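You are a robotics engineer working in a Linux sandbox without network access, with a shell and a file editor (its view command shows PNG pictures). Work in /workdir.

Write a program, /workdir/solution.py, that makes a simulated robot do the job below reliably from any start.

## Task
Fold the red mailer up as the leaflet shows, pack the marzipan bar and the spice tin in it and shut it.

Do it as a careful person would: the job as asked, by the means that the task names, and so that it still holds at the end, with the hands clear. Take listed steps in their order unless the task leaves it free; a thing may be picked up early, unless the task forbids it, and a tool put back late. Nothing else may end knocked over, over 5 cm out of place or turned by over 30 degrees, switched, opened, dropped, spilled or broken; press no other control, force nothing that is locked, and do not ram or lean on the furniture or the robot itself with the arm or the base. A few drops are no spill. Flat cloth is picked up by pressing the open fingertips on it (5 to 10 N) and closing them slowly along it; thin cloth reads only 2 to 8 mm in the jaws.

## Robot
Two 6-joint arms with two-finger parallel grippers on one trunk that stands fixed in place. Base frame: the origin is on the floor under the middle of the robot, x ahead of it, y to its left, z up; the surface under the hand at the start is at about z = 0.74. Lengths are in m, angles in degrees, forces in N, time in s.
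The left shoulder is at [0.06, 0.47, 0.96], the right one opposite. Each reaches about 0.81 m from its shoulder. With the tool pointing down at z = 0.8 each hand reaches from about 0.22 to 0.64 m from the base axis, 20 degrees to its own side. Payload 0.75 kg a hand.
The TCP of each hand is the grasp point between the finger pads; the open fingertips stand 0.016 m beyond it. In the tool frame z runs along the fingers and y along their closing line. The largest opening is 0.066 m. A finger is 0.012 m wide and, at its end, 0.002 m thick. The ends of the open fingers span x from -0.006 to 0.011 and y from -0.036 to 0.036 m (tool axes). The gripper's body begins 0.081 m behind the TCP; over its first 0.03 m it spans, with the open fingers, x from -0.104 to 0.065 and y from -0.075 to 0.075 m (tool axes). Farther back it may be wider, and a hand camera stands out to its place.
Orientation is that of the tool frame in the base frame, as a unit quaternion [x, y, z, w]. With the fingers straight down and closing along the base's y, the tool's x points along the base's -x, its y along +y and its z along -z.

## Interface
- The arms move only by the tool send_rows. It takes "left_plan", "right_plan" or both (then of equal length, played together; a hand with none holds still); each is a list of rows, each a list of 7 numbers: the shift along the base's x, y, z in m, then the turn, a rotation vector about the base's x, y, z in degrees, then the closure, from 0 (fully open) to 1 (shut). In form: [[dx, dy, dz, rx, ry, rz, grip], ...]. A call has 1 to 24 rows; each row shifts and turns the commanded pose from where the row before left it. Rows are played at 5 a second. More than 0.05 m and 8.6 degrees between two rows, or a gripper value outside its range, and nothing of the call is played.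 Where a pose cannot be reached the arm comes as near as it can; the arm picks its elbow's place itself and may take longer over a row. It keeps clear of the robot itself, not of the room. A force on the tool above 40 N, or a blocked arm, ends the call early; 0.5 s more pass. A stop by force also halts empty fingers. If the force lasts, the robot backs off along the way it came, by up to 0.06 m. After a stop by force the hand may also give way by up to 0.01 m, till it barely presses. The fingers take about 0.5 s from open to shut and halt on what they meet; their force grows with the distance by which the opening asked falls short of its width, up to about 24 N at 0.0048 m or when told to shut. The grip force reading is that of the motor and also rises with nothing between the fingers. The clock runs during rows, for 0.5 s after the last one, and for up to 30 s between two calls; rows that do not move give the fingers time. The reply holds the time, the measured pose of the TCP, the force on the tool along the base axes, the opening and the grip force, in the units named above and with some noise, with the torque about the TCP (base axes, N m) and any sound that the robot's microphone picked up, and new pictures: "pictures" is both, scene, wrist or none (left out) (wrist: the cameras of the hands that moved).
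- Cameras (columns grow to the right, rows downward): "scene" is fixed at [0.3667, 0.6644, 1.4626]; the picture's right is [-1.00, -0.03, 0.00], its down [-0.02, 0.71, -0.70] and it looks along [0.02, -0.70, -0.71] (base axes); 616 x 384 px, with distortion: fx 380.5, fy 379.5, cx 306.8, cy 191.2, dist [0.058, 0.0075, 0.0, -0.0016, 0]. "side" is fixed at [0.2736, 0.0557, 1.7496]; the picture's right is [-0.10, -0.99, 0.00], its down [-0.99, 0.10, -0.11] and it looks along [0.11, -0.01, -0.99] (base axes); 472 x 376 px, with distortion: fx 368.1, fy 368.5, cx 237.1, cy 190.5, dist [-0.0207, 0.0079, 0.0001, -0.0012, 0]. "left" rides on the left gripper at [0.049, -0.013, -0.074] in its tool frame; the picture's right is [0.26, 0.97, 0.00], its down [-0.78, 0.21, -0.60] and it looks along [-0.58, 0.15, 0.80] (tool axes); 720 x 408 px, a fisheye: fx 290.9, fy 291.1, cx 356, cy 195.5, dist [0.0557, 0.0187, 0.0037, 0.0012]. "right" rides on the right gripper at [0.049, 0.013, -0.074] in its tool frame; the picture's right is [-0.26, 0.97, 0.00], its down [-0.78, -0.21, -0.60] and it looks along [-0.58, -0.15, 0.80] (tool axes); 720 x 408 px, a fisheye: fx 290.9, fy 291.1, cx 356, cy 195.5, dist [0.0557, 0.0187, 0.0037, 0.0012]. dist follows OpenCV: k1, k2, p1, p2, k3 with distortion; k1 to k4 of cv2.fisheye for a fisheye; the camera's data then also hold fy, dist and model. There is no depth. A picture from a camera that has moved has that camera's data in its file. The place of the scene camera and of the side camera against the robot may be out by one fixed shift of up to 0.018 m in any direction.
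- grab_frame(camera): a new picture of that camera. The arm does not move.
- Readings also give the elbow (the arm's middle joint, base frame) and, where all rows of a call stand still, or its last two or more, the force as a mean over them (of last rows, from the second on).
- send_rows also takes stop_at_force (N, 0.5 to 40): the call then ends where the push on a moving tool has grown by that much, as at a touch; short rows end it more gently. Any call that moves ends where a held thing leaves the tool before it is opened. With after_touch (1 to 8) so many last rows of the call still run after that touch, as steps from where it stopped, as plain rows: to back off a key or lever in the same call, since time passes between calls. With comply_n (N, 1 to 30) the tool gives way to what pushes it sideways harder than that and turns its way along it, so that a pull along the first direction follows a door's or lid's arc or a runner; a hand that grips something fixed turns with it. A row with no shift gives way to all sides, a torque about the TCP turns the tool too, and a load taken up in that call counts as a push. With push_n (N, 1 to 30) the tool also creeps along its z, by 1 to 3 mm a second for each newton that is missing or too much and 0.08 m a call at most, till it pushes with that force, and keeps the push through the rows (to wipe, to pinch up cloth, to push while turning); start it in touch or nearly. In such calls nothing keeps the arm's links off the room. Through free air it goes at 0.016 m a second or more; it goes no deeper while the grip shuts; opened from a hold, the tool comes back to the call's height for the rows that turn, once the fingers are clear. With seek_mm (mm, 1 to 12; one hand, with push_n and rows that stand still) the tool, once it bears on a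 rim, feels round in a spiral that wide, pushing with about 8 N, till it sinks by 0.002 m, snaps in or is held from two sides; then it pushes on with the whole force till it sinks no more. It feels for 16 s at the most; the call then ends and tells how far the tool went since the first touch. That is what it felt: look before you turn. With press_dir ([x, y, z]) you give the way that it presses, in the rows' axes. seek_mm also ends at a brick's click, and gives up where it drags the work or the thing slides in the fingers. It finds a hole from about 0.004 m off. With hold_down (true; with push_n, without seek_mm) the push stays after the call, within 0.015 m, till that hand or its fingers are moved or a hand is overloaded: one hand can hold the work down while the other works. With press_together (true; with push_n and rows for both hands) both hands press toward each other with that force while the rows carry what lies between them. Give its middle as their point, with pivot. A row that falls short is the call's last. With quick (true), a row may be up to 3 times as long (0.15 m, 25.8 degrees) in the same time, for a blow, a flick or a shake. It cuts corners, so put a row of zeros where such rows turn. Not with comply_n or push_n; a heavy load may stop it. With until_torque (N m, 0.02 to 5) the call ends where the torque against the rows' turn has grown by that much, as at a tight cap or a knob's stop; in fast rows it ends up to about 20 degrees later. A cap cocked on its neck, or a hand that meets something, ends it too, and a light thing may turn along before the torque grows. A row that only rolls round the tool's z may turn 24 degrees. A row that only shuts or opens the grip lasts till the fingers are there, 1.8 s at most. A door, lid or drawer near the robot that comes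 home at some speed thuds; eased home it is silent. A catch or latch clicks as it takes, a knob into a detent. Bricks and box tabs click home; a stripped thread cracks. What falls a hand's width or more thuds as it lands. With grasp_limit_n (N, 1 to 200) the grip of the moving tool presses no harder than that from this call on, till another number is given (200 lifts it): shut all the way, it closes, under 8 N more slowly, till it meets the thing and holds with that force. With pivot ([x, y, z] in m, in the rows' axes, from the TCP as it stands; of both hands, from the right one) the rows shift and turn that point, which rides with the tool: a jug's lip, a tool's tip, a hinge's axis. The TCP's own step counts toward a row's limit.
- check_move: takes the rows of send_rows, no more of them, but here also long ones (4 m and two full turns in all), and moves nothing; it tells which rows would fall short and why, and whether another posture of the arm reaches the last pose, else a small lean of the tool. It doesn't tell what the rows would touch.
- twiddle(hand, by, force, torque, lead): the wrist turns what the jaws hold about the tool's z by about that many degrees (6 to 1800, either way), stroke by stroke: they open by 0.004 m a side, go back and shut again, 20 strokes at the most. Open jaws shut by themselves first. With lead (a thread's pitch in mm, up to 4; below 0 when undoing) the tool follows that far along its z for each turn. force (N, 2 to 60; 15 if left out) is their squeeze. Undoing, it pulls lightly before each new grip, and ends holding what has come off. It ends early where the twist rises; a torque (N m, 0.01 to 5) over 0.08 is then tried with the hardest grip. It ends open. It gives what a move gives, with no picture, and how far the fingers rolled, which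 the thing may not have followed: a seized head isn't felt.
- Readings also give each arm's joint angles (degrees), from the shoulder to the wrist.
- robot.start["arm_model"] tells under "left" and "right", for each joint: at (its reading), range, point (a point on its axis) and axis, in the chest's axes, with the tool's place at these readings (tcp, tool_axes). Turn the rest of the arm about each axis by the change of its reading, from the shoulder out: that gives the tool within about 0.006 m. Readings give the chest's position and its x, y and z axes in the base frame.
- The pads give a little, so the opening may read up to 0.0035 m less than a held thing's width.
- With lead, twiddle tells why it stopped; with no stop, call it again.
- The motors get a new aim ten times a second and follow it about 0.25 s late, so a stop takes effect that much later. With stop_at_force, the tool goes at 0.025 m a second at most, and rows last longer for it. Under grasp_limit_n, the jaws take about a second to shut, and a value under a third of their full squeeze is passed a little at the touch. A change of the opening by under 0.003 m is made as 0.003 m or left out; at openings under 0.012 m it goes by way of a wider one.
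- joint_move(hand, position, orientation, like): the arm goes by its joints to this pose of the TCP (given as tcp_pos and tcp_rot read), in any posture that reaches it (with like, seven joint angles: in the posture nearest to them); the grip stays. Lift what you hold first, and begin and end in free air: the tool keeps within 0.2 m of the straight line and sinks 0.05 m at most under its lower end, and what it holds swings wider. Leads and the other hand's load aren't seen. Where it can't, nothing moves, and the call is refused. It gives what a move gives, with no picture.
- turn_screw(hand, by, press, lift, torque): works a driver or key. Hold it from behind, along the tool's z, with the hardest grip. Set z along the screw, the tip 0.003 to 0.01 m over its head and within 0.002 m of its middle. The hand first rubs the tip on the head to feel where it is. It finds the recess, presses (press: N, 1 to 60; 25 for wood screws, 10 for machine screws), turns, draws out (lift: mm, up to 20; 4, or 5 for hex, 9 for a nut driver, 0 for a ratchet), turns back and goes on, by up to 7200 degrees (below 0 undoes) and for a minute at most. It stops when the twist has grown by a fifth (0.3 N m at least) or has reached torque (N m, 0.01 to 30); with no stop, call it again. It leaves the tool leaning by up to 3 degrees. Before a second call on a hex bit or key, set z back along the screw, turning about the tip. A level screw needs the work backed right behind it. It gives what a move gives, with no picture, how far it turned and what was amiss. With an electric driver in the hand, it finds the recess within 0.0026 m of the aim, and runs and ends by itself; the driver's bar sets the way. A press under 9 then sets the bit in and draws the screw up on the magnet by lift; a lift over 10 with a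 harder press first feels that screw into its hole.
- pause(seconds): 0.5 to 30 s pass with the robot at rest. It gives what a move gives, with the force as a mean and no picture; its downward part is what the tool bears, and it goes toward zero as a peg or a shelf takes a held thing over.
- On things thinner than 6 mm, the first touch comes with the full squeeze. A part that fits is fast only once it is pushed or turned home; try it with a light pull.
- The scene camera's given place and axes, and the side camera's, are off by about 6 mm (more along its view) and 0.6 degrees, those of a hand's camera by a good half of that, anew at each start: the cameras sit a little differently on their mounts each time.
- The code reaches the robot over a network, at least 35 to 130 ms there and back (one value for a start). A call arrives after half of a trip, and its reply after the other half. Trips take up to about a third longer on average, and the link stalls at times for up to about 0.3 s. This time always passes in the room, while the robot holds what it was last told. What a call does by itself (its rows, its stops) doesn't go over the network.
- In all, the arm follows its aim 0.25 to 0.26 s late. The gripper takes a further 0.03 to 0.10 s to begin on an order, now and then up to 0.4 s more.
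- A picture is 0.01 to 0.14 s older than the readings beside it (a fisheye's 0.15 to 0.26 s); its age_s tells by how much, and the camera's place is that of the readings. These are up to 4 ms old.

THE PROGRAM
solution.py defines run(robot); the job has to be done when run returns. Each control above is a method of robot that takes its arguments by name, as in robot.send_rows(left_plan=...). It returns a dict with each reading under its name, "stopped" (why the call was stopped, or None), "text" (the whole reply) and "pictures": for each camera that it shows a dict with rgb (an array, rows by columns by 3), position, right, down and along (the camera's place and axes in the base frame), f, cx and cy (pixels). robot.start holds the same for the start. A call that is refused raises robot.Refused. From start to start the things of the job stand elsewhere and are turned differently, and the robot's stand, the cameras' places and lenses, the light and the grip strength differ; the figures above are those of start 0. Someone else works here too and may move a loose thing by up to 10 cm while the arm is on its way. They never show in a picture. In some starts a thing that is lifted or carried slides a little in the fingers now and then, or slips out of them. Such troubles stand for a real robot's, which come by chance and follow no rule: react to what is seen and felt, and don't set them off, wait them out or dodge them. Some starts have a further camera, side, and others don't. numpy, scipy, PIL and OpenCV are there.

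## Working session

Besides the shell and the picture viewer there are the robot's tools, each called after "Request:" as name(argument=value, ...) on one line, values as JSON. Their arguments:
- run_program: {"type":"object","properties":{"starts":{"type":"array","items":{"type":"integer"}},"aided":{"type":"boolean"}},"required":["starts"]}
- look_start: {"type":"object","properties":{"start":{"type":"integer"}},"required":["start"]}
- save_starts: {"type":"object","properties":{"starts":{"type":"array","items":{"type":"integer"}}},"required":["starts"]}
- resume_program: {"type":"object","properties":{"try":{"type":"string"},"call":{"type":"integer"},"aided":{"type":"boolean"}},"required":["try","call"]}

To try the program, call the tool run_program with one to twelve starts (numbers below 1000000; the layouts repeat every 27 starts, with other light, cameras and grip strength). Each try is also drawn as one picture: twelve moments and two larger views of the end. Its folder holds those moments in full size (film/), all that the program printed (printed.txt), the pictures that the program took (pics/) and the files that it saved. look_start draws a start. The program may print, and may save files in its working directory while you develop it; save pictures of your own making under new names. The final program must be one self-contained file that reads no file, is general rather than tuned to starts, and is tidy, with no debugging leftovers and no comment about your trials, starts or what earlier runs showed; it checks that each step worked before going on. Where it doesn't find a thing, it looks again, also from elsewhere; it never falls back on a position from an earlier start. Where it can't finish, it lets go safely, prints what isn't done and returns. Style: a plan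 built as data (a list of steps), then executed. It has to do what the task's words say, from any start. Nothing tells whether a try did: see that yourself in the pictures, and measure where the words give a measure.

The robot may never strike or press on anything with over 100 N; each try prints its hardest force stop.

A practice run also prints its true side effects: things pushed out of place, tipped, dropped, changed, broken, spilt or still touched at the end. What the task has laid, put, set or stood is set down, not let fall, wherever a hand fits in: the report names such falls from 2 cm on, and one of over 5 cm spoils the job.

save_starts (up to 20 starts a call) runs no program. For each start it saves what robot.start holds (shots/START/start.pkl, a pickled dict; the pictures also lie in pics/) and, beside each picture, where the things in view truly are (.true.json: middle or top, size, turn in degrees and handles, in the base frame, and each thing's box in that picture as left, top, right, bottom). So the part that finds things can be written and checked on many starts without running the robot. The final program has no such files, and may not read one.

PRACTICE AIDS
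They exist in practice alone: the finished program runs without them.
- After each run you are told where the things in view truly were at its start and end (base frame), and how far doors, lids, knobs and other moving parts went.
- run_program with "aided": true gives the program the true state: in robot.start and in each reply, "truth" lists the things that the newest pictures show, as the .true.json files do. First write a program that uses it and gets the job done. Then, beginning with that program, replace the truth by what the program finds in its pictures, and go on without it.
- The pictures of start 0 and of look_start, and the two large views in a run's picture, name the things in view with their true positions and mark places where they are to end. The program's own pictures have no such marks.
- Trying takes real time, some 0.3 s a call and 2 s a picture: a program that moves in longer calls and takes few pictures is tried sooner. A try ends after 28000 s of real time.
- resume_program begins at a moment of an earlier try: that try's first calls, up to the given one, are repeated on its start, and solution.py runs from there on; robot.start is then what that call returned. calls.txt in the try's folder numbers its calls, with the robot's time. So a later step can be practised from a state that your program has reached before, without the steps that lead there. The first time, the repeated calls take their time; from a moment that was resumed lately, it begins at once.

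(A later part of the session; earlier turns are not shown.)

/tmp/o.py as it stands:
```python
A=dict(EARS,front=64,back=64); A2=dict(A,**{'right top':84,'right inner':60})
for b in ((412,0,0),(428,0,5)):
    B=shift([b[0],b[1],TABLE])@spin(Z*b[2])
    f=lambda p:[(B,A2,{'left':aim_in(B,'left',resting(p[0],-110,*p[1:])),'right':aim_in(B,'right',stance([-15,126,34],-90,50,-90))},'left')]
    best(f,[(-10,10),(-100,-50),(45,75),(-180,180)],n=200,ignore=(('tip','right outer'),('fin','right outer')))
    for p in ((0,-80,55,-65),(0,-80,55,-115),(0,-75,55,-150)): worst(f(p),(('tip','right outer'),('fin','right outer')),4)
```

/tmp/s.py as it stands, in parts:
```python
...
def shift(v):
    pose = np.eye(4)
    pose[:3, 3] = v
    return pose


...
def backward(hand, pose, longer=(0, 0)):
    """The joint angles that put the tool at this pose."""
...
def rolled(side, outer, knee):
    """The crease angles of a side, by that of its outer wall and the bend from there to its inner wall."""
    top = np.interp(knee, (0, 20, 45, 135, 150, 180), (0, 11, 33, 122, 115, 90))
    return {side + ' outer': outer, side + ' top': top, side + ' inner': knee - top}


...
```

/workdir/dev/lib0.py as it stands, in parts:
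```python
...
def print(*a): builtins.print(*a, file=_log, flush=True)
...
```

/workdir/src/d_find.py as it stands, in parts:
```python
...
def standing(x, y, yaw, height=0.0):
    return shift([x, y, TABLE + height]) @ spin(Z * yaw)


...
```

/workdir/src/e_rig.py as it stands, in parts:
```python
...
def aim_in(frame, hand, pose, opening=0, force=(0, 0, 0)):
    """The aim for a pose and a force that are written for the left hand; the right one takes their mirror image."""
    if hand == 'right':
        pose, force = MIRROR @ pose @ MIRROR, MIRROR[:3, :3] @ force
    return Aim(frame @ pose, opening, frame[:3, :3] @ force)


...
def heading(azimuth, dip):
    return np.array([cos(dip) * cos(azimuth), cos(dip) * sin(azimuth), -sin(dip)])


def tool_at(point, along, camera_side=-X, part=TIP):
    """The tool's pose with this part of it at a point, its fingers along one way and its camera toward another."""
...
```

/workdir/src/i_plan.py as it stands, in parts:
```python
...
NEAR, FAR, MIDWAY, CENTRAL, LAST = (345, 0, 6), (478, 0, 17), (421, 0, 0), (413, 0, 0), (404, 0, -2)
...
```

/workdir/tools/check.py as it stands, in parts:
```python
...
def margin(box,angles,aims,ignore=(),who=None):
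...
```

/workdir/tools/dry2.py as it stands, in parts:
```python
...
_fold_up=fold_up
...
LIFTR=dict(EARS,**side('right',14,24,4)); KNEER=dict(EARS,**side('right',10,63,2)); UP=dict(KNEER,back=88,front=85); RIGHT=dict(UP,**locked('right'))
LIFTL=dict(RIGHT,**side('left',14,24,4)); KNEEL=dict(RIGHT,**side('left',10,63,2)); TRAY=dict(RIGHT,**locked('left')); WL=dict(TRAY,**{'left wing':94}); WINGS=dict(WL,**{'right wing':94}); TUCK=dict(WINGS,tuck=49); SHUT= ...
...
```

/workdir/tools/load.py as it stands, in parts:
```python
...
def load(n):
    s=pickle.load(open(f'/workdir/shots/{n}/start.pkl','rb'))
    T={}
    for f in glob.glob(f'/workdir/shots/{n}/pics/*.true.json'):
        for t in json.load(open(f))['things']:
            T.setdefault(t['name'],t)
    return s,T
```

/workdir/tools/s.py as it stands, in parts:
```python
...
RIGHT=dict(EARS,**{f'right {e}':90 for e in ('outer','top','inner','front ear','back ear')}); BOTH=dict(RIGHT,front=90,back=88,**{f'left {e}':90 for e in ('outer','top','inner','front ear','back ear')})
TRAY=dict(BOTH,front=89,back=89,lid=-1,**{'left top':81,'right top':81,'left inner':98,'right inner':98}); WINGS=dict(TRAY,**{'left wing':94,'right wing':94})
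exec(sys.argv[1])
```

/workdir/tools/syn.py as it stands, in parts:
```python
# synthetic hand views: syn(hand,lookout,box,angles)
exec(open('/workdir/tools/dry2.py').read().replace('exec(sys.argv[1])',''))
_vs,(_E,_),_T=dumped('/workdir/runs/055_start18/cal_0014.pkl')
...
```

```bash
cd /workdir && cat tools/dry2.py && cat dev/dbg.py dev/o.py && diff backup/src_ctx11a/g_fold.py src/g_fold.py
```

```text
# dry run of the real skills: dry(func, args, box, angles)
exec(open('/workdir/tools/check.py').read())
_on=on; _last={}
def on(panel,point,angles):
    global _last
    _last={k:v for k,v in angles.items()} if len(angles)<8 else {}
    return _on(panel,point,angles)
_fold_up=fold_up
def fold_up(angles):
    global _last
    if sys._getframe(1).f_code.co_name=='at' and len(angles)<8: _last=dict(angles)
    return _fold_up(angles)
_moved=moved
class Dry(Rig):
    def __init__(s, box, angles):
        s.estimate=E=Estimate({}); E.put(box,1,1); s.ang=dict(angles); s.at={}; s.n=s.failures=0; s.load={h:np.zeros(3) for h in HANDS}; s.force=dict(s.load)
        for k,v in angles.items(): E.expect(k,v,1)
        s.width={h:0 for h in HANDS}; s.moments=[]; s.bad={}; s.tags={}; s.holder=None; s.clicks=0; s.trail={h:[] for h in HANDS}; s.slide=None
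        E.update=lambda *a:0; E.agreement=lambda *a:(99,0); s.box0=E.box
    def aim(s,hand,pose,opening=0,force=(0,0,0)):
        global _last
        a=Rig.aim(s,hand,pose,opening,force); a.folds={k.replace('left',hand):v for k,v in _last.items()}; _last={}; return a
    def aimed(s,h): return s.at[h]
    def tool(s,h): return s.at[h].pose if h in s.at else sided(h,tool_at([300,400,1000],-Z))
    def miss(s,h): return np.zeros(3)
    settle=learn=look=call=lambda *a,**k: None
    def swing(s,aims):
        s.q={h:backward(h,s.at[h].pose if h in s.at else aims[h].pose if h in aims else s.tool(h)) for h in HANDS}; s.opening={h:s.at[h].opening if h in s.at else 0 for h in HANDS}
        s.ang=s.estimate.angles
        qs={h:w for h,w in s.routes(aims).items() if h in s.at}
        for h,w in qs.items():
            b=(w[8]-(w[0]+w[-1])/2)[:3]
            if abs(b).max()>20 and getattr(s,'bows',0): print('   bow',s.n+1,h,b.round())
        for t in range(1,16) if qs else ():
            at=dict(s.at); at.update({h:Aim(forward(h,w[t])[0],aims[h].opening) for h,w in qs.items()})
            for k,v in gaps(s.estimate.box,s.ang,at).items():
                if v<(-5 if k[0]=='hands' else 12) and k[0] in ['hands']+[h[0] for h in qs]: s.bad.setdefault('SWING %s:%s/%s'%(k[0],k[1][:4],short(k[2])),[]).append((s.n+1,v))
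        s.follow({h:[Aim(a.pose,a.opening)] for h,a in aims.items()},swing=True)
    def grip(s,h,w,**k): a=s.at[h]; s.follow({h:[Aim(a.pose,w or getattr(s,'thick',0))]}); return s.width[h]
    def drive(s,paths,*a,**k): s.follow(paths,drive=True)
    def follow(s,paths,*a,**kw):
        box=s.estimate.box
        for i in range(max(map(len,paths.values()))):
            old={} if kw.get('swing') else dict(s.at)
            for h,p in paths.items():
                s.at[h]=p[min(i,len(p)-1)]
                for k,v in getattr(s.at[h],'folds',{}).items(): s.ang[k]=max(v,min(s.ang.get(k,0),s.rest.get(k.split()[-1],0))) if not kw.get('drive') else max(v,min(s.ang.get(k,0),s.rest.get(k.split()[-1],0)))
                if s.at[h].opening==0 and hasattr(s,'thick'): s.at[h]=Aim(s.at[h].pose,s.thick)
                s.width[h]=s.at[h].opening
            if s.slide is not None and kw.get('drive'):
                sh=min(1,(i+1)/4); box=standing(*s.estimate.place+(s.slide-s.estimate.place)*sh**np.array([.7,.7,1]))
            s.n+=1; s.moments.append((box,dict(s.ang),dict(s.at)))
            tag='%d%s'%(s.n,''.join('/%d'%v for h in paths for v in getattr(s.at[h],'folds',{}).values()))
            for k,v in gaps(*s.moments[-1]).items():
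                if s.only and k[2] not in('platform','leaflet',''): continue
                if v<(-1 if k[1][:3]=='tip' and k[2]=='table' else -9 if k[1][:3]=='tip' else -2 if k[1][:3]=='fin' else 6 if k[2] in('platform','leaflet') else -5 if k[0]=='hands' else 3): s.bad.setdefault('%s:%s/%s'%(k[0],k[1][:4],short(k[2])),[]).append((s.n,v))
            for h,pose in [(h,blend(old.get(h,a).pose@shift(TIP),a.pose@shift(TIP),t)@shift(-TIP)) for h,a in s.at.items() for t in (.2,.4,.6,.8,1)]:
                q=backward(h,pose); d=np.linalg.norm(pose[:3,3]-WRIST*pose[:3,2]-SHOULDER[h])
                for k,v,bad in (('reach',d,d>592),('bend',q[4],q[4]<12 or q[4]>120),('roll4',q[3],abs(q[3])>167),('roll6',q[5],abs(q[5])>167),('shoulder',q[1],q[1]>77)):
                    if bad: s.bad.setdefault(h[0]+':'+k,[]).append((s.n,v))
            s.tags[s.n]=tag
def tell(r,head=''):
    out=[]
    for k,v in r.bad.items():
        rows=sorted({n for n,_ in v}); runs=[[rows[0]]]
        for n in rows[1:]:
            if n==runs[-1][-1]+1: runs[-1].append(n)
            else: runs.append([n])
        out.append('%s %.0f..%.0f @%s'%(k,min(x for _,x in v),max(x for _,x in v),','.join((r.tags[u[0]] if not r.only else str(u[0]))+('-%d'%u[-1] if len(u)>1 else '') for u in runs[:3])))
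    if out or not r.only: print(head,' | '.join(out))
def dry(func,args=(),box=(412,0,0),angles={},after={},lookouts=None,only=False,show=(),az=150,el=30,cols=4,rest={},**kw):
    r=Dry(box,angles); r.only=only; r.rest=dict(dict(back=50,front=0,ear=92,wing=0),**rest); vars(r).update(kw)
    look_from(r,PROFILE)
    func(r,*args)
    for k,v in after.items(): r.estimate.expect(k,v,1)
    look_from(r,OVERHEAD,PROFILE)
    if lookouts: look_from(r,HIGH,ASIDE,OVERHEAD)
    tell(r,'%s%s %s:'%(func.__name__,[a for a in args if isinstance(a,str)],tuple(int(v) for v in box)))
    if show: sheet([render(*r.moments[i-1],az=az,el=el,tag=str(i)) for i in show],cols)
    return r
HALF={'back':51,'left wing':14}; BACK=dict(HALF,back=87); W=dict(HALF,back=72,front=83); EARSR=dict(W,**{'right back ear':97,'right front ear':97},back=70,front=71)
EARS=dict(EARSR,**{'left back ear':97,'left front ear':97})
def side(h,o,t,i): return {h+' outer':o,h+' top':t,h+' inner':i}
def locked(h): return dict(side(h,90,82,98),**{h+' back ear':90,h+' front ear':90},back=88,front=88)
LIFTR=dict(EARS,**side('right',14,24,4)); KNEER=dict(EARS,**side('right',10,63,2)); UP=dict(KNEER,back=88,front=85); RIGHT=dict(UP,**locked('right'))
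LIFTL=dict(RIGHT,**side('left',14,24,4)); KNEEL=dict(RIGHT,**side('left',10,63,2)); TRAY=dict(RIGHT,**locked('left')); WL=dict(TRAY,**{'left wing':94}); WINGS=dict(WL,**{'right wing':94}); TUCK=dict(WINGS,tuck=49); SHUT=dict(TUCK,lid=91,tuck=88)
ALL=[(raise_back,(),NEAR,{},HALF,None),(fold_back,(),FAR,HALF,BACK,None),(fold_front,(),FAR,BACK,W,None),(fold_ears,('right',),MIDWAY,W,EARSR,None),(fold_ears,('left',),MIDWAY,EARSR,EARS,None),
 (lift_side,('right',),CENTRAL,EARS,LIFTR,None),(bend_knee,('right',),CENTRAL,LIFTR,KNEER,None),(stand_walls,(),CENTRAL,KNEER,UP,None),(roll_side,('right',),CENTRAL,UP,RIGHT,None),
 (lift_side,('left',),CENTRAL,RIGHT,LIFTL,None),(bend_knee,('left',),CENTRAL,LIFTL,KNEEL,None),(roll_side,('left',),CENTRAL,KNEEL,TRAY,None),
 (fold_wing,('left',),LAST,TRAY,WL,1),(fold_wing,('right',),LAST,WL,WINGS,1),(fold_tuck,(),LAST,WINGS,TUCK,1),(shut_lid,(),LAST,TUCK,SHUT,1)]
def glance(*a): pass
_lock=lock_side
def lock_side(*a):
    with suppress(Trouble): _lock(*a)
exec(sys.argv[1])

# ======================= development only
import pickle, builtins, base64, zlib, time
np.set_printoptions(precision=1, suppress=True, linewidth=200, formatter={'float': lambda v: '%.1f' % v, 'int': str})
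_log = open('log.txt','w')
def log(*a): builtins.print(*a, file=_log, flush=True)
SHORT = {'front wall':'F','back wall':'B','lid':'lid','tuck flap':'tuck'}
for _a in ('left','right'):
    for _b,_c in (('front ear','fe'),('back ear','be'),('outer wall','o'),('wall top','t'),('inner wall','i'),('lid wing','w')): SHORT[_a+' '+_b]=_a[0].upper()+_c
LONG = {v: k.replace('front wall','front').replace('back wall','back').replace(' flap','').replace('outer wall','outer').replace('inner wall','inner').replace('wall top','top').replace('lid wing','wing') for k, v in SHORT.items()}
def things(r):
    T = r.get('truth') or []
    return T['things'] if isinstance(T, dict) else T
def ang(r): return {SHORT[t['name'][11:]]:t['now'] for t in things(r) if 'now' in t}
def tr(r, keys=None):
    m = [t for t in things(r) if t['name']=='red mailer']; a = ang(r)
    m = '(%.0f,%.0f,%.0f y%.0f t%s)' % (*np.array(m[0]['centre'])*1000, m[0]['yaw']+90, m[0]['tilt']) if m else ''
    return m+' '+' '.join('%s=%.1f' % (k, a[k]) for k in (keys or sorted(a)) if k in a and (keys or abs(a[k])>0.5))
class Spy:
    def __init__(s, robot): s.r = robot; s.start = robot.start; s.Refused = robot.Refused; s.n = 0; s.rig = None; s.f = open('hist.pkl','wb'); s.step = ''; s.last = robot.start; s.known = {}
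    def __getattr__(s, k):
        def f(**a):
            try: r = getattr(s.r, k)(**a)
            except s.Refused as e: log('   REFUSED', k, str(e)[:300]); raise
            s.n += 1; fr = sys._getframe(1); where = []
            while fr and fr.f_code.co_name != 'attempt': where.append('%s:%d' % (fr.f_code.co_name, fr.f_lineno)); fr = fr.f_back
            for l in r.get('text','').split('\n'):
                if not l.startswith(('stops so far','left_','right_','time_s','chest','left joints','right joints')) and k != 'grab_frame' and l: log('   TEXT', s.n, l[:200])
            if r.get('truth'): s.last = r
            s.known.update({t['name']: t for t in things(r)})
            if s.rig and 'left_tcp_pos' in r:
                g = s.rig; B = inverse(g.estimate.box)
                tips = {h: (apply(B@g.estimate.tool(h, backward(h, read_pose(r, h))), TIP), apply(B@g.aimed(h).pose, TIP)) for h in HANDS}
                pickle.dump((s.n, k, s.step, where[::-1], tips, g.estimate.place, {h: (g.sent[h], g.goal[h], g.force[h], g.load[h], g.bias[h]) for h in HANDS}, {k: v for k, v in r.items() if k not in ('pictures','text')}), s.f); s.f.flush()
            return r
        return f
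import sys
def keep(rig, index):
    d = {k: v for k, v in vars(rig).items() if k not in ('robot','reply','estimate')}
    pickle.dump((d, vars(rig.estimate), rig.robot.n, index, rig.reply['time_s'], rig.reply['left_tcp_pos'][0]), open('state_%04d.pkl' % rig.robot.n,'wb'))
def off_truth(rig, keys=()):
    E = rig.estimate; r = rig.robot.last; m = [t for t in things(r) if t['name']=='red mailer']; A = {LONG[k]: v for k, v in ang(r).items()}; B = {v: k for k, v in LONG.items()}
    s = 'place %s' % E.place
    if m: s += ' err %s t%s' % (E.place-[m[0]['centre'][0]*1000, m[0]['centre'][1]*1000, m[0]['yaw']+90], m[0]['tilt'])
    return s+' '+' '.join('%s=%.0f/%s' % (B[k], v, '%.0f' % A[k] if k in A else '?') for k, v in E.angles.items() if k in keys or k.replace('top','outer').replace('inner','outer') in keys or abs(v-A.get(k, v)) > 7)
_look = Rig.look
def look(rig, hand):
    v = _look(rig, hand); v.n = rig.robot.n; GRABS.append(v.n); return v
GRABS = []
Rig.look = look
def dump(rig, tag, views, *rest):
    pickle.dump(([(v.hand, v.n, {k: x for k, x in v.picture.items() if k != 'rgb'}, v.q, v.opening) for v in views], [vars(x) if isinstance(x, Estimate) else x for x in rest], rig.robot.last.get('truth')), open('%s_%04d.pkl' % (tag, rig.robot.n),'wb'))
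RIG = [None]
_attempt, _survey, _fitted, _press_down, _approach, _find_item, _find_held, _renew, _calibrated = attempt, survey, fitted, press_down, approach, find_item, find_held, Rig.renew, calibrated
def attempt(rig, step):
    index = PLAN.index(step); rig.robot.step = step.name
    if index >= STOP: raise SystemExit
    keep(rig, index); log('STEP', index, step.name, 'call', rig.robot.n, 't', rig.reply['time_s'])
    amiss = _attempt(rig, step)
    if amiss: log('  AMISS', amiss)
    return amiss
def survey(rig, creases, guesses, *more):
    _survey(rig, creases, guesses, *more); log('  survey', rig.robot.n, off_truth(rig, creases))
def fitted(estimate, views, creases, starts):
    found = _fitted(estimate, views, creases, starts); ok = fits(found, views)
    dump(RIG[0], 'fit' if ok else 'nofit', views, estimate, found, creases, starts)
    b, g = found.agreement(views)
    if not ok or g > 0.08*b: log('    fit', ok, b, g, found.place)
    return found
def calibrated(estimate, views):
    for i, v in enumerate(views): v.n = GRABS[i-len(views)]
    found = _calibrated(estimate, views); dump(RIG[0], 'cal', views, estimate, found); old = RIG[0].estimate; RIG[0].estimate = found
    log('  cal', [tuple(map(int, found.agreement([v]))) for v in views], off_truth(RIG[0])); RIG[0].estimate = old; return found
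def press_down(rig, spots, force):
    try: _press_down(rig, spots, force)
    finally:
        if any(abs(rig.miss(h)).max() > 4 for h in spots): log('    pressed', rig.robot.n, *[(h[0], rig.miss(h)) for h in spots])
def approach(rig, aims):
    rig.swing(aims); views = [rig.look(hand) for hand in aims]; b, g = rig.estimate.agreement(views, 12, carried_by('lid')); dump(rig, 'app', views, rig.estimate)
    if g > 10: log('    approach', rig.robot.n, b, g)
    if g > max(25, b): raise Trouble('the mailer is not where it was')
    return views
def find_item(estimate, views, item, height=0.0):
    p = _find_item(estimate, views, item, height); rig = RIG[0]; t = rig.robot.known.get(item.name); dump(rig, 'item', views, estimate, item.name, height); d = ''
    if t and p is not None: d = p-[t['centre'][0]*1000, t['centre'][1]*1000, t['yaw']]; d[2] = (d[2]+90) % 180-90
    log('    item', rig.robot.n, item.name[:5], p, 'err', d, '' if not t or t['tilt'] < 3 else 'tilt %s' % t['tilt']); return p
def find_held(estimate, view, item, grasp):
    g = _find_held(estimate, view, item, grasp); rig = RIG[0]; t = rig.robot.known.get(item.name); dump(rig, 'held', [view], estimate, item.name, grasp); d = ''
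    if t: d = apply(estimate.tool(view.hand, view.q)@inverse(g), [0,0,9])-np.array(t['centre'])*1000
    log('    held', rig.robot.n, 'w %.1f' % rig.width[item.hand], apply(g, TIP), rotation_vector(g@inverse(grasp)), 'err', d, t and t['tilt']); return g
def renew(rig, hand):
    before = rig.q[hand]-rig.goal[hand]; _renew(rig, hand); rig.robot.n > 6 and log('    renew', rig.robot.n, hand, before, '->', rig.q[hand]-rig.goal[hand])
Rig.renew = renew
_routes = Rig.routes
def routes(rig, aims):
    W = _routes(rig, aims); P = solids(rig.estimate.placed()); sh = np.linspace(0, 1, 17)
    for h, w in W.items():
        o = other(h); ow = W.get(o, [rig.q[o]]*17)
        room = np.array([room_around(hand_balls(rig.estimate.tool(h, q), aims[h].opening), hand_balls(rig.estimate.tool(o, p), aims[o].opening if o in aims else rig.opening[o]), P) for q, p in zip(w, ow)])
        lack = np.minimum(room[0]+60*sh[:, None], room[-1]+60*sh[::-1, None]).clip(None, 20)-room
        if lack.max() > 4: log('    route', rig.robot.n, h, 'lack', lack.max(0), 'room', room.min(0))
    return W
Rig.routes = routes
_run = run; STOP = 99; STATES = {}
def run(robot):
    spy = Spy(robot)
    if robot.start['time_s'] < 1:
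        global Rig
        class Rig(Rig):
            def __init__(s, r): super().__init__(r); spy.rig = RIG[0] = s
        with suppress(SystemExit): _run(spy)
    else:
        t, p = robot.start['time_s'], robot.start['left_tcp_pos'][0]
        d, e, spy.n, index = pickle.loads(zlib.decompress(base64.b64decode(STATES[min(STATES, key=lambda k: abs(k[0]-t)+abs(k[1]-p)*100)])))[:4]
        rig = spy.rig = RIG[0] = Rig.__new__(Rig); rig.failures, rig.astray = 0, set(); vars(rig).update(d); rig.robot = spy; rig.take(robot.start); rig.estimate = Estimate(e['mounts']); vars(rig.estimate).update(e)
        with suppress(SystemExit): log('LEFT OVER', [s.name for s in carry_out(rig, PLAN[START if 'START' in globals() else index:])])
    log('END', spy.n, RIG[0].reply['time_s'], tr(spy.last))
STOP = 99
192,207c192,209
<     """Bends a side between its outer and its inner wall, while the other hand keeps the outer wall down."""
<     angles, spot = rig.estimate.angles, rig.aim(other(hand), resting(-9, -110, -78, 60, 187))
<     slope = sum(angles[f'{hand} {part}'] for part in ('outer', 'top', 'inner'))
<     start = under_side(rig, hand, 8, min(slope - 22, 22), 48, -15)
<     approach(rig, {other(hand): above(spot, 100), hand: beside(rig, hand, start, [0, 50, 40])})
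<     rig.follow({hand: [beside(rig, hand, start, [0, 30, 0]), start]}, pace=8)
<     rig.follow({other(hand): [above(spot, 15)]}, pace=10)
<     rig.settle([other(hand)])
<     hold(rig, other(hand), spot, 15)
<     way = [under_side(rig, hand, *key) for key in (
<         (12, 45, 45, -15), (16, 62, 45, -10), (19, 80, 45, -5), (19, 100, 45, 0, 45), (17, 120, 45, 0, 48))]
<     rig.drive({hand: way + way[-1:]}, 8, pace=6)
<     rig.call('pause', seconds=4)
<     free = under_side(rig, hand, 8, 40, 45, 0, 45)
<     rig.follow({hand: [way[3], way[2], free, beside(rig, hand, free, [0, 10, 25])]}, pace=10)
<     release(rig, 5, 100)
---
>     """Pinches a side's inner wall and bends it over, while the table keeps its outer wall back."""
>     def at(state, opening=0, out=0):
>         wall = fold_up(state)['left inner']
>         return rig.aim(hand, wall @ tool_at([0, 188, CARD / 2], heading(-78, 0), X) @ shift(-out * Z), opening)
> 
>     start = {f'left {part}': rig.estimate.angles[f'{hand} {part}'] for part in ('outer', 'top', 'inner')}
>     approach(rig, {hand: at(start, 44, 75)})
>     rig.follow({hand: [at(start, 44)]}, pace=10)
>     rig.settle([hand])
>     rig.grip(hand, 0, grasp_limit_n=200)
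>     if rig.width[hand] < 0.5:
>         raise Trouble('the fingers have not found the inner wall')
>     knees = [knee for knee in (40, 60, 80, 100, 115, 128 + 4 * rig.failures) if knee > sum(start.values()) - 10]
>     rig.drive({hand: [at(rolled('left', 3, knee)) for knee in knees]}, 5, pace=5)
>     rig.call('pause', seconds=6)
>     rig.follow({hand: [at(rolled('left', outer, knee)) for outer, knee in ((5, 105), (9, 85), (12, 68))]})
>     rig.grip(hand, 40)
>     rig.follow({hand: [at(rolled('left', 12, 68), 40, 70)]}, pace=10)
```

```bash
cd /workdir && sed -n 1,80p tools/check.py
```

```text
exec(open('/workdir/tools/env.py').read())
from scipy.spatial import cKDTree
def hull(lo, hi, step):
    """lo/hi: (z, x0, x1, y0, y1) -> surface points, faces"""
    P=[]; n=max(2,int(abs(hi[0]-lo[0])/step)+1)
    for i,t in enumerate(np.linspace(0,1,n)):
        z,x0,x1,y0,y1=np.array(lo)*(1-t)+np.array(hi)*t
        xs=np.linspace(x0,x1,max(2,int(abs(x1-x0)/step)+1)); ys=np.linspace(y0,y1,max(2,int(abs(y1-y0)/step)+1))
        P+=[(x,y,z) for a,x in enumerate(xs) for b,y in enumerate(ys) if i in (0,n-1) or a in (0,len(xs)-1) or b in (0,len(ys)-1)]
    c=lambda s:[(s[1],s[3],s[0]),(s[2],s[3],s[0]),(s[2],s[4],s[0]),(s[1],s[4],s[0])]
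    A,B=c(lo),c(hi)
    return np.array(P), np.array([A,B]+[[A[i],A[(i+1)%4],B[(i+1)%4],B[i]] for i in range(4)],float)
_H={}
def hand_parts(hand,w):
    key=(hand,round(w))
    if key not in _H:
        cy=-13 if hand=='left' else 13; w=w/2; D={}
        for s,n in ((1,'+'),(-1,'-')):
            D['tip'+n]=hull((16,-1,9.3,s*w,s*(w+1.5)),(6,-5,11,s*(w+.5),s*(w+5.5)),2)
            D['fing'+n]=hull((6,-5,11,s*(w+.5),s*(w+5.5)),(-55,-30,25,s*(w+4),s*(w+27)),3)
            D['base'+n]=hull((-55,-30,25,s*(w+4),s*(w+27)),(-81,-25,25,s*(w+4),s*(w+30)),4)
        D['rail']=hull((-81,-30,30,-75,75),(-120,-30,30,-75,75),4); D['eye']=hull((-70,30,65,cy-16,cy+16),(-105,30,65,cy-16,cy+16),4)
        D['d405']=hull((-85,-104,-55,-21,21),(-140,-104,-30,-21,21),4); D['wrist']=hull((-120,-35,35,-35,35),(-225,-35,35,-35,35),6)
        _H[key]=D
    return _H[key]
def gaps(box,angles,aims,extra={}):
    poses={n:inverse(box@p) for n,p in fold_up(angles).items()}; out={}; W={}
    for h,a in aims.items():
        W[h]={k:apply(a.pose,v[0]) for k,v in hand_parts(h,a.opening).items()}
        q=backward(h,a.pose); pts=forward(h,q)[2]; d=unit(pts[3]-pts[2]); e1=unit(np.cross(d,Z)); e2=np.cross(d,e1)
        W[h]['arm']=np.array([pts[3]-d*t+28*(e1*cos(b)+e2*sin(b)) for t in range(0,300,15) for b in range(0,360,45)])
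        for k,P in W[h].items():
            out[h[0],k,'table']=P[:,2].min()-TABLE; out[h[0],k,'platform']=np.maximum(P[:,0]-203,P[:,2]-832).min()
            L=apply(inverse(extra.get('leaflet',shift([645,0,740]))),P); out[h[0],k,'leaflet']=np.max([-(L[:,0]*cos(20)-L[:,2]*sin(20)),abs(L[:,1])-170,L[:,2]-240],0).min()
            for n,p in PANELS.items(): out[h[0],k,n]=(apply(poses[n],P)@p.normals.T-p.limits).max(1).min()
    if len(W)==2: out['hands','','']=cKDTree(np.vstack(list(W['left'].values()))).query(np.vstack(list(W['right'].values()))[::3])[0].min()-15
    return out
def short(n): return ''.join(w[0].upper() if w in HANDS else w[:2] for w in n.split()) if ' ' in n else n
def report(tag,box,angles,aims,limit=5,extra={},quiet=False):
    g=gaps(box,angles,aims,extra); s=tag
    for h,a in aims.items():
        d=np.linalg.norm(a.pose[:3,3]-WRIST*a.pose[:3,2]-SHOULDER[h]); q=backward(h,a.pose)
        s+=' | %s %d%s %s'%(h[0],d,'!!' if d>590 or q[4]<12 or q[4]>120 or abs(q[5])>168 or abs(q[3])>168 or q[1]>79 else '',' '.join('%d'%x for x in q[[1,3,4,5]]))
    t=' '.join('%s:%s/%s=%d'%(k[0],k[1],short(k[2]),round(v+15*(k[0]=='hands'))) for k,v in g.items() if v<(limit if not k[1].startswith('fing') else 0.5) and (not k[1].startswith('tip') or v<-1 and k[2]!='table' and 0))
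    if t or '!!' in s or not quiet: print(s,'|',t)
def render(box,angles,aims,az=-140,el=30,scale=1.15,size=(400,330),tag=''):
    F=[]
    for n,p in fold_up(angles).items(): F.append((apply(box@p,np.c_[PANELS[n].corners,np.full(len(PANELS[n].corners),1.4)]),(70,70,220)))
    for h,a in aims.items():
        for k,v in hand_parts(h,a.opening).items(): F+=[(apply(a.pose,f),(90,200,90) if k=='eye' else (200,160,100) if h=='left' else (150,150,150)) for f in v[1]]
    look=-heading(az,-el); r=unit(np.cross(look,Z)); d=np.cross(look,r); c=apply(box,[0,0,70]); im=np.full((size[1],size[0],3),255,np.uint8); zb=np.full(im.shape[:2],1e9)
    yy,xx=np.mgrid[:size[1],:size[0]]; scale*=0.7
    for P,col in F:
        U=np.c_[(P-c)@r*scale+size[0]/2,(P-c)@d*scale+size[1]/2]; m=np.zeros(zb.shape,np.uint8); I=np.round(U).astype(np.int32); cv2.fillPoly(m,[I],1); cv2.polylines(m,[I],True,2)
        k=np.linalg.lstsq(np.c_[U,np.ones(len(U))],(P-c)@look,rcond=None)[0]; z=np.clip(k[0]*xx+k[1]*yy+k[2],((P-c)@look).min(),((P-c)@look).max()); v=(m>0)&(z<zb+0.3)
        n=unit(np.cross(P[1]-P[0],P[2]-P[1])); im[v]=np.array(col)*(0.6+0.4*abs(n@unit([.3,.5,.8]))); im[v&(m==2)]=0; zb[v]=z[v]
    cv2.putText(im,tag,(4,16),0,0.5,(0,0,0),1); return im
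def sided(h,pose): return pose if h=='left' else MIRROR@pose@MIRROR
def posed(point,az,dip,roll,part=TIP): return tool_at(point,heading(az,dip),spin(heading(az,dip)*roll)[:3,:3]@heading(az,dip+90),part)
def margin(box,angles,aims,ignore=(),who=None):
    g=gaps(box,angles,aims); m={}
    for k,v in g.items():
        if who and k[0] not in (who[0],'hands'): continue
        if k[1][:3] in ('tip','fin') and (k[2] in ('table','floor') or k[2] in ignore or (k[1][:3],k[2]) in ignore): continue
        m[k]=v-(6 if k[2] in ('platform','leaflet') else 0)
    for h,a in aims.items():
        if who and h!=who: continue
        q=backward(h,a.pose); m[h,'joints','']=min((592-np.linalg.norm(a.pose[:3,3]-WRIST*a.pose[:3,2]-SHOULDER[h]))/2,q[4]-8,125-q[4],172-abs(q[3]),172-abs(q[5]),(78-q[1])*2)
    return m
def best(f,bounds,who=None,ignore=(),n=250,seed=0,cap=14,start=None,extra=lambda p:0):
    """f(p) -> list of (box, angles, aims)"""
    rng=np.random.default_rng(seed); lo,hi=np.array(bounds,float).T
    def score(p):
        ms=[margin(*s[:3],ignore,s[3] if len(s)>3 else who) for s in f(p)]; v=np.array([x for m in ms for x in m.values()]); k=min(((x,i,k) for i,m in enumerate(ms) for k,x in m.items()))
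        return -3*np.log(np.exp(-np.minimum(v,99)/3).sum()+np.exp(-cap/3))+extra(p),k
    P=[np.array(start,float)] if start is not None else [lo+(hi-lo)*rng.random(len(lo)) for _ in range(n//4)]
    b=max(((score(p),tuple(p)) for p in P),key=lambda t:t[0][0])
    for i in range(n*3//4):
        p=np.clip(np.array(b[1])+(hi-lo)*rng.normal(size=len(lo))*0.15*(1-i/n)*(rng.random(len(lo))<0.6),lo,hi); s=score(p)
        if s[0]>b[0][0]: b=(s,tuple(p))
```

```bash
cd /workdir && for k in 19 21 22 23 24 25 26 27 28 29; do echo "== $k"; grep -A3 -E "^STEP (8|12) " runs/057_start$k/log.txt | grep survey | cut -c1-170; done
```

```text
== 19
  survey 351 place [422.8 3.9 2.5] err [4.8 3.9 0.5] t0 F=73/? B=67/? Lbe=89/97 Rfe=98/94 Rbe=89/95 Ro=17/15 Rt=14/24 Ri=12/3
  survey 488 place [412.4 -3.3 -5.0] err [4.4 3.7 -0.0] t0 F=88/? B=89/? Lfe=98/92 Lbe=99/97 Lo=15/15 Lt=22/25 Li=5/1 Ri=91/98
  survey 505 place [408.3 0.9 0.3] err [3.3 3.9 0.3] t0 B=89/?
== 21
  survey 351 place [425.9 4.6 3.1] err [-0.1 -1.4 0.1] t0 F=73/? B=67/? Lbe=88/98 Rfe=97/94 Rbe=92/95 Ro=17/16 Rt=15/23 Ri=12/4
  survey 368 place [414.9 0.5 2.0] err [0.9 -2.5 -0.0] t0 B=68/? Lbe=88/98 Rt=15/23 Ri=12/4
  survey 548 place [412.5 1.0 -4.3] err [-0.5 -1.0 -0.3] t0 F=88/? B=89/? Lfe=99/94 Lbe=101/97 Lo=17/16 Lt=15/23 Li=12/4
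  survey 581 place [420.7 4.7 -6.5] err [-0.3 -1.3 -0.5] t0 F=88/? B=89/? Lfe=86/83 Lbe=94/92 Lo=36/35 Lt=14/22 Li=8/0
== 22
  survey 329 place [410.7 1.5 0.8] err [2.7 0.5 0.8] t0 B=67/?
  survey 354 place [413.7 5.5 1.6] err [2.7 1.5 0.6] t0 F=72/? B=68/? Rfe=98/95 Rbe=89/95 Ro=16/16 Rt=16/24 Ri=12/4
  survey 469 place [403.5 3.3 -2.4] err [1.5 1.3 0.6] t0 F=88/? B=89/? Lfe=99/96 Lbe=96/95 Lo=19/18 Lt=14/19 Li=9/4
== 23
  survey 341 place [425.9 3.7 2.6] err [-1.1 0.7 -0.4] t0 F=72/? B=67/? Rfe=98/94 Rbe=89/97 Ro=16/16 Rt=22/23 Ri=7/4
  survey 358 place [415.2 0.4 1.8] err [-1.8 0.4 -0.2] t0 B=68/? Rbe=89/97
  survey 472 place [409.0 -1.5 -2.4] err [-1.0 1.5 -0.4] t0 F=88/? B=89/? Lfe=99/95 Lbe=100/96 Lo=17/16 Lt=15/22 Li=10/4
  survey 505 place [415.1 2.6 -6.3] err [-0.9 1.6 -0.3] t0 F=88/? B=89/? Lfe=86/83 Lbe=100/96 Lo=36/34 Lt=14/23 Li=8/0
== 24
  survey 353 place [427.1 2.4 2.1] err [-1.9 4.4 0.1] t0 F=71/? B=67/? Rfe=101/98 Rbe=92/96 Ro=18/17 Rt=15/21 Ri=10/3
  survey 370 place [414.9 -0.7 1.2] err [-2.1 3.3 0.2] t0 B=68/?
  survey 485 place [406.4 -3.1 -2.0] err [-2.6 3.9 0.0] t0 F=88/? B=89/? Lfe=98/92 Lbe=100/96 Lo=17/16 Lt=15/22 Li=10/5
== 25
  survey 352 place [424.7 6.4 3.1] err [0.7 -0.6 -0.9] t0 F=71/? B=67/? Rfe=97/95 Rbe=99/96 Ro=18/17 Rt=14/21 Ri=11/4
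  survey 369 place [414.5 0.0 2.3] err [1.5 -1.0 -0.7] t0 B=68/? Rt=13/21 Ri=11/4
  survey 486 place [412.2 -2.3 -0.5] err [0.2 -0.3 -0.5] t0 F=88/? B=89/? Lfe=98/93 Lbe=98/96 Lo=18/17 Lt=15/21 Li=10/4
== 26
  survey 354 place [413.0 -1.7 0.5] err [-1.0 -6.7 -0.5] t0 B=67/?
  survey 379 place [415.2 2.6 2.1] err [-0.8 -6.4 -0.9] t0 F=72/? B=67/? Rfe=99/96 Rbe=89/94 Ro=16/15 Rt=19/24 Ri=10/4
== 27
  survey 356 place [418.0 -1.2 2.4] err [3.0 -4.2 -0.6] t0 B=69/?
  survey 382 place [421.3 3.7 3.4] err [2.3 -4.3 -0.6] t0 F=71/? B=69/? Rfe=99/96 Rbe=89/95 Ro=17/16 Rt=14/22 Ri=12/4
  survey 518 place [416.3 -1.3 -1.8] err [1.3 -3.3 -0.8] t0 F=88/? B=89/? Lfe=95/91 Lbe=100/97 Lo=14/14 Lt=24/23 Li=4/5
  survey 549 place [420.7 3.6 -4.1] err [2.7 -4.4 -1.1] t0 F=87/? B=89/? Lfe=87/83 Lbe=98/96 Lo=36/35 Lt=15/23 Li=9/0
== 28
  survey 354 place [426.0 4.3 1.8] err [7.0 1.3 -0.2] t0 F=73/? B=67/? Rfe=96/95 Rbe=89/98 Ro=16/16 Rt=23/24 Ri=4/4
  survey 371 place [412.6 -4.5 2.1] err [6.6 0.5 -0.9] t0 B=68/? Rbe=89/98
== 29
  survey 346 place [424.9 5.2 2.3] err [3.9 -0.8 0.3] t0 F=73/? B=67/? Rfe=97/94 Rbe=99/95 Ro=18/17 Rt=15/22 Ri=11/3
  survey 363 place [414.0 -0.1 1.5] err [4.0 -1.1 0.5] t0 B=68/? Rt=15/22 Ri=11/3
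  survey 505 place [407.4 -4.7 -3.9] err [3.4 0.3 0.1] t0 F=88/? B=89/? Lfe=93/88 Lbe=100/96 Lo=13/12 Lt=25/24 Li=5/8
  survey 532 place [408.5 2.6 -4.3] err [3.5 -0.4 -0.3] t0 F=88/? B=89/? Lfe=80/78 Lbe=97/95 Lo=12/12 Lt=58/60 Li=10/8
```

```bash
cd /workdir && cat > /tmp/fork.py <<'EOF'
exec(open('/workdir/tools/dry2.py').read().replace('exec(sys.argv[1])',''))
def states(p,cam,top,outer=8,boxes=(CENTRAL,)):
    x,y,lean=p; out=[]
    for b in boxes:
      box=standing(*b)
      for hand,base in (('left',LIFTL),('right',dict(LIFTR,front=72,back=67))):
        for o,k,op,back in ((16,27,44,75),(16,27,44,0),(outer,60,3,0),(outer,80,3,0),(outer,100,3,0),(outer,top,3,0),(12,62,40,0),(12,62,40,70)):
            st=rolled('left',o,k); wall=_fold_up(st)['left inner']
            a=aim_in(box,hand,wall@tool_at([x,y,1.4],heading(-90+lean,0),cam*X)@shift(-back*Z),op)
            out.append((box,dict(base,**{kk.replace('left',hand):v for kk,v in st.items()}),{hand:a},hand))
    return out
def show(p,cam,top,**k):
    S=states(p,cam,top,**k); ms=[margin(*s[:3],('left inner','right inner'),s[3]) for s in S]
    low=sorted((round(x),i,k[1:]) for i,m in enumerate(ms) for k,x in m.items())[:5]
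    q=np.array([backward(s[3],s[2][s[3]].pose) for s in S[:8]])
    print(p,cam,top,low,'q4',q[:6,3].round(),'q5',q[:6,4].round(),'q6',q[:6,5].round())
if __name__=='__main__' and len(sys.argv)>1: exec(sys.argv[1])
EOF
time python3 /tmp/fork.py "
for cam in (-1,1):
  for p in ((0,205,0),(-20,205,10),(-25,205,20),(-30,205,30),(-35,205,40),(-35,205,50)): show(p,cam,115)
"
```

```text
(0, 205, 0) -1 115 [(-1, 4, ('d405', 'left wing')), (-1, 5, ('d405', 'left wing')), (-1, 5, ('d405', 'lid')), (-1, 5, ('d405', 'tuck')), (-1, 13, ('d405', 'lid'))] q4 [-65.0 -75.0 -31.0 -2.0 12.0 20.0] q5 [53.0 46.0 39.0 55.0 78.0 98.0] q6 [37.0 42.0 -8.0 -39.0 -51.0 -53.0]
(-20, 205, 10) -1 115 [(-1, 4, ('d405', 'left wing')), (-1, 5, ('d405', 'left wing')), (-1, 5, ('d405', 'lid')), (-1, 5, ('d405', 'tuck')), (0, 4, ('d405', 'lid'))] q4 [-83.0 -98.0 -31.0 8.0 21.0 26.0] q5 [42.0 37.0 23.0 42.0 67.0 86.0] q6 [53.0 62.0 -10.0 -51.0 -60.0 -60.0]
(-25, 205, 20) -1 115 [(0, 2, ('joints', '')), (0, 10, ('joints', '')), (6, 5, ('fing-', 'front')), (6, 5, ('fing-', 'left front ear')), (6, 13, ('fing+', 'right front ear'))] q4 [-111.0 -127.0 -23.0 25.0 31.0 34.0] q5 [35.0 35.0 8.0 34.0 60.0 79.0] q6 [75.0 86.0 -22.0 -69.0 -70.0 -67.0]
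(-30, 205, 30) -1 115 [(-2, 2, ('joints', '')), (-2, 10, ('joints', '')), (5, 5, ('fing-', 'front')), (5, 5, ('fing-', 'left front ear')), (5, 6, ('joints', ''))] q4 [-147.0 -156.0 125.0 50.0 44.0 44.0] q5 [38.0 40.0 9.0 30.0 55.0 73.0] q6 [103.0 107.0 -174.0 -97.0 -83.0 -76.0]
(-35, 205, 40) -1 115 [(-7, 0, ('joints', '')), (-7, 1, ('joints', '')), (-7, 8, ('joints', '')), (-7, 9, ('joints', '')), (-4, 2, ('joints', ''))] q4 [-179.0 -179.0 129.0 75.0 58.0 54.0] q5 [49.0 49.0 25.0 34.0 54.0 69.0] q6 [121.0 121.0 176.0 -124.0 -98.0 -86.0]
(-35, 205, 50) -1 115 [(-9, 0, ('rail', 'platform')), (-9, 8, ('rail', 'platform')), (-6, 0, ('eye', 'platform')), (-6, 8, ('eye', 'platform')), (-3, 1, ('wrist', 'platform'))] q4 [156.0 162.0 127.0 91.0 72.0 65.0] q5 [63.0 59.0 40.0 42.0 56.0 67.0] q6 [126.0 127.0 172.0 -143.0 -113.0 -97.0]
(0, 205, 0) 1 115 [(-1, 4, ('eye', 'left wing')), (-1, 5, ('eye', 'left wing')), (-1, 5, ('eye', 'lid')), (0, 2, ('joints', '')), (0, 10, ('joints', ''))] q4 [-65.0 -76.0 -31.0 -2.0 12.0 20.0] q5 [52.0 45.0 38.0 54.0 77.0 97.0] q6 [-142.0 -136.0 172.0 141.0 128.0 126.0]
(-20, 205, 10) 1 115 [(2, 2, ('joints', '')), (2, 10, ('joints', '')), (6, 13, ('fing-', 'right front ear')), (7, 5, ('fing+', 'front')), (8, 5, ('fing+', 'left front ear'))] q4 [-85.0 -100.0 -32.0 9.0 21.0 26.0] q5 [41.0 37.0 22.0 41.0 67.0 86.0] q6 [-126.0 -116.0 170.0 128.0 119.0 119.0]
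(-25, 205, 20) 1 115 [(-2, 2, ('joints', '')), (-2, 10, ('joints', '')), (5, 5, ('fing+', 'front')), (5, 5, ('fing+', 'left front ear')), (6, 6, ('joints', ''))] q4 [-113.0 -129.0 -23.0 26.0 31.0 34.0] q5 [35.0 35.0 6.0 33.0 59.0 78.0] q6 [-103.0 -92.0 157.0 109.0 108.0 112.0]
(-30, 205, 30) 1 115 [(1, 0, ('d405', 'platform')), (1, 8, ('d405', 'platform')), (2, 1, ('d405', 'platform')), (2, 2, ('joints', '')), (2, 9, ('d405', 'platform'))] q4 [-150.0 -158.0 127.0 52.0 44.0 44.0] q5 [39.0 41.0 10.0 30.0 55.0 72.0] q6 [-75.0 -71.0 3.0 81.0 95.0 103.0]
(-35, 205, 40) 1 115 [(-21, 0, ('d405', 'platform')), (-21, 8, ('d405', 'platform')), (-14, 1, ('d405', 'platform')), (-14, 5, ('d405', 'platform')), (-14, 9, ('d405', 'platform'))] q4 [178.0 179.0 129.0 76.0 58.0 54.0] q5 [51.0 50.0 26.0 34.0 53.0 68.0] q6 [-59.0 -59.0 -6.0 54.0 80.0 93.0]
(-35, 205, 50) 1 115 [(-41, 0, ('d405', 'platform')), (-41, 8, ('d405', 'platform')), (-22, 7, ('d405', 'platform')), (-22, 15, ('d405', 'platform')), (-20, 1, ('d405', 'platform'))] q4 [154.0 161.0 127.0 92.0 72.0 66.0] q5 [64.0 60.0 41.0 43.0 56.0 67.0] q6 [-55.0 -53.0 -9.0 35.0 66.0 82.0]
real	0m3.053s
user	0m3.085s
sys	0m0.084s
```

```bash
cd /workdir && python3 /tmp/fork.py "
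for p in ((-38,205,10),(-42,205,10),(-38,205,14),(-42,205,14),(-34,205,17),(-44,205,7),(-42,198,12)): show(p,-1,112)
print()
for b in ((402,0,4.5),(402,14,4.5),(402,-14,4.5),(430,0,0),(445,0,0)): show((-42,205,12),-1,112,boxes=(b,))
"; python3 -c "
import pickle
s=pickle.load(open('/workdir/shots/0/start.pkl','rb'))
for j in s['arm_model']['left']['joints'] if isinstance(s['arm_model']['left'],dict) and 'joints' in s['arm_model']['left'] else []: print(j['at'],j['range'])
"
```

```text
(-38, 205, 10) -1 112 [(4, 4, ('d405', 'left wing')), (7, 5, ('d405', 'left wing')), (9, 5, ('d405', 'lid')), (10, 4, ('d405', 'lid')), (10, 5, ('fing-', 'front'))] q4 [-86.0 -102.0 -32.0 9.0 20.0 25.0] q5 [41.0 37.0 21.0 41.0 66.0 82.0] q6 [55.0 66.0 -10.0 -53.0 -62.0 -63.0]
(-42, 205, 10) -1 112 [(7, 4, ('d405', 'left wing')), (9, 5, ('fing-', 'left front ear')), (10, 5, ('d405', 'left wing')), (10, 5, ('fing-', 'front')), (10, 13, ('fing+', 'right front ear'))] q4 [-86.0 -103.0 -33.0 9.0 20.0 25.0] q5 [41.0 37.0 20.0 41.0 66.0 81.0] q6 [56.0 67.0 -10.0 -54.0 -63.0 -63.0]
(-38, 205, 14) -1 112 [(7, 2, ('joints', '')), (7, 10, ('joints', '')), (10, 5, ('fing-', 'front')), (10, 5, ('fing-', 'left front ear')), (10, 13, ('fing+', 'right front ear'))] q4 [-95.0 -113.0 -31.0 15.0 24.0 28.0] q5 [38.0 36.0 15.0 37.0 63.0 79.0] q6 [63.0 74.0 -13.0 -60.0 -66.0 -65.0]
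(-42, 205, 14) -1 112 [(7, 2, ('joints', '')), (7, 10, ('joints', '')), (10, 5, ('fing-', 'front')), (10, 5, ('fing-', 'left front ear')), (10, 13, ('fing+', 'right front ear'))] q4 [-96.0 -114.0 -31.0 15.0 24.0 28.0] q5 [38.0 36.0 15.0 37.0 63.0 78.0] q6 [64.0 75.0 -13.0 -60.0 -66.0 -66.0]
(-34, 205, 17) -1 112 [(3, 2, ('joints', '')), (3, 10, ('joints', '')), (9, 5, ('fing-', 'left front ear')), (10, 5, ('fing-', 'front')), (10, 6, ('joints', ''))] q4 [-103.0 -120.0 -28.0 20.0 28.0 31.0] q5 [37.0 35.0 11.0 35.0 62.0 77.0] q6 [69.0 80.0 -16.0 -65.0 -68.0 -67.0]
(-44, 205, 7) -1 112 [(3, 4, ('d405', 'left wing')), (6, 5, ('d405', 'left wing')), (9, 5, ('d405', 'lid')), (10, 4, ('d405', 'lid')), (10, 5, ('fing-', 'front'))] q4 [-80.0 -96.0 -33.0 5.0 18.0 22.0] q5 [43.0 39.0 25.0 43.0 68.0 83.0] q6 [51.0 61.0 -9.0 -50.0 -61.0 -62.0]
(-42, 198, 12) -1 112 [(8, 5, ('fing-', 'front')), (8, 5, ('fing-', 'left front ear')), (8, 13, ('fing+', 'right front ear')), (9, 2, ('joints', '')), (9, 4, ('d405', 'left wing'))] q4 [-93.0 -110.0 -33.0 12.0 23.0 26.0] q5 [39.0 36.0 17.0 38.0 63.0 79.0] q6 [61.0 72.0 -10.0 -57.0 -65.0 -65.0]

(-42, 205, 12) -1 112 [(5, 2, ('joints', '')), (9, 5, ('fing-', 'left front ear')), (10, 5, ('fing-', 'front')), (10, 13, ('fing+', 'right front ear')), (11, 4, ('d405', 'left wing'))] q4 [-104.0 -124.0 -25.0 14.0 21.0 24.0] q5 [35.0 35.0 13.0 39.0 66.0 82.0] q6 [66.0 80.0 -26.0 -66.0 -70.0 -69.0]
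(-42, 205, 12) -1 112 [(5, 2, ('joints', '')), (9, 5, ('fing-', 'left front ear')), (10, 5, ('fing-', 'front')), (10, 13, ('fing+', 'right front ear')), (11, 4, ('d405', 'left wing'))] q4 [-101.0 -122.0 -30.0 14.0 21.0 24.0] q5 [37.0 36.0 13.0 38.0 64.0 80.0] q6 [66.0 80.0 -20.0 -65.0 -70.0 -70.0]
(-42, 205, 12) -1 112 [(6, 2, ('joints', '')), (9, 5, ('fing-', 'left front ear')), (10, 5, ('fing-', 'front')), (10, 13, ('fing+', 'right front ear')), (11, 4, ('d405', 'left wing'))] q4 [-107.0 -126.0 -21.0 14.0 20.0 23.0] q5 [34.0 34.0 14.0 40.0 68.0 84.0] q6 [66.0 79.0 -32.0 -67.0 -70.0 -69.0]
(-42, 205, 12) -1 112 [(9, 5, ('fing-', 'left front ear')), (10, 5, ('fing-', 'front')), (10, 13, ('fing+', 'right front ear')), (11, 2, ('joints', '')), (11, 4, ('d405', 'left wing'))] q4 [-88.0 -104.0 -31.0 11.0 22.0 27.0] q5 [40.0 36.0 19.0 40.0 65.0 81.0] q6 [57.0 67.0 -11.0 -55.0 -63.0 -63.0]
(-42, 205, 12) -1 112 [(9, 5, ('fing-', 'left front ear')), (10, 5, ('fing-', 'front')), (10, 13, ('fing+', 'right front ear')), (11, 4, ('d405', 'left wing')), (12, 13, ('fing+', 'front'))] q4 [-86.0 -101.0 -30.0 11.0 22.0 27.0] q5 [40.0 36.0 21.0 41.0 66.0 82.0] q6 [55.0 64.0 -11.0 -52.0 -61.0 -61.0]
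```

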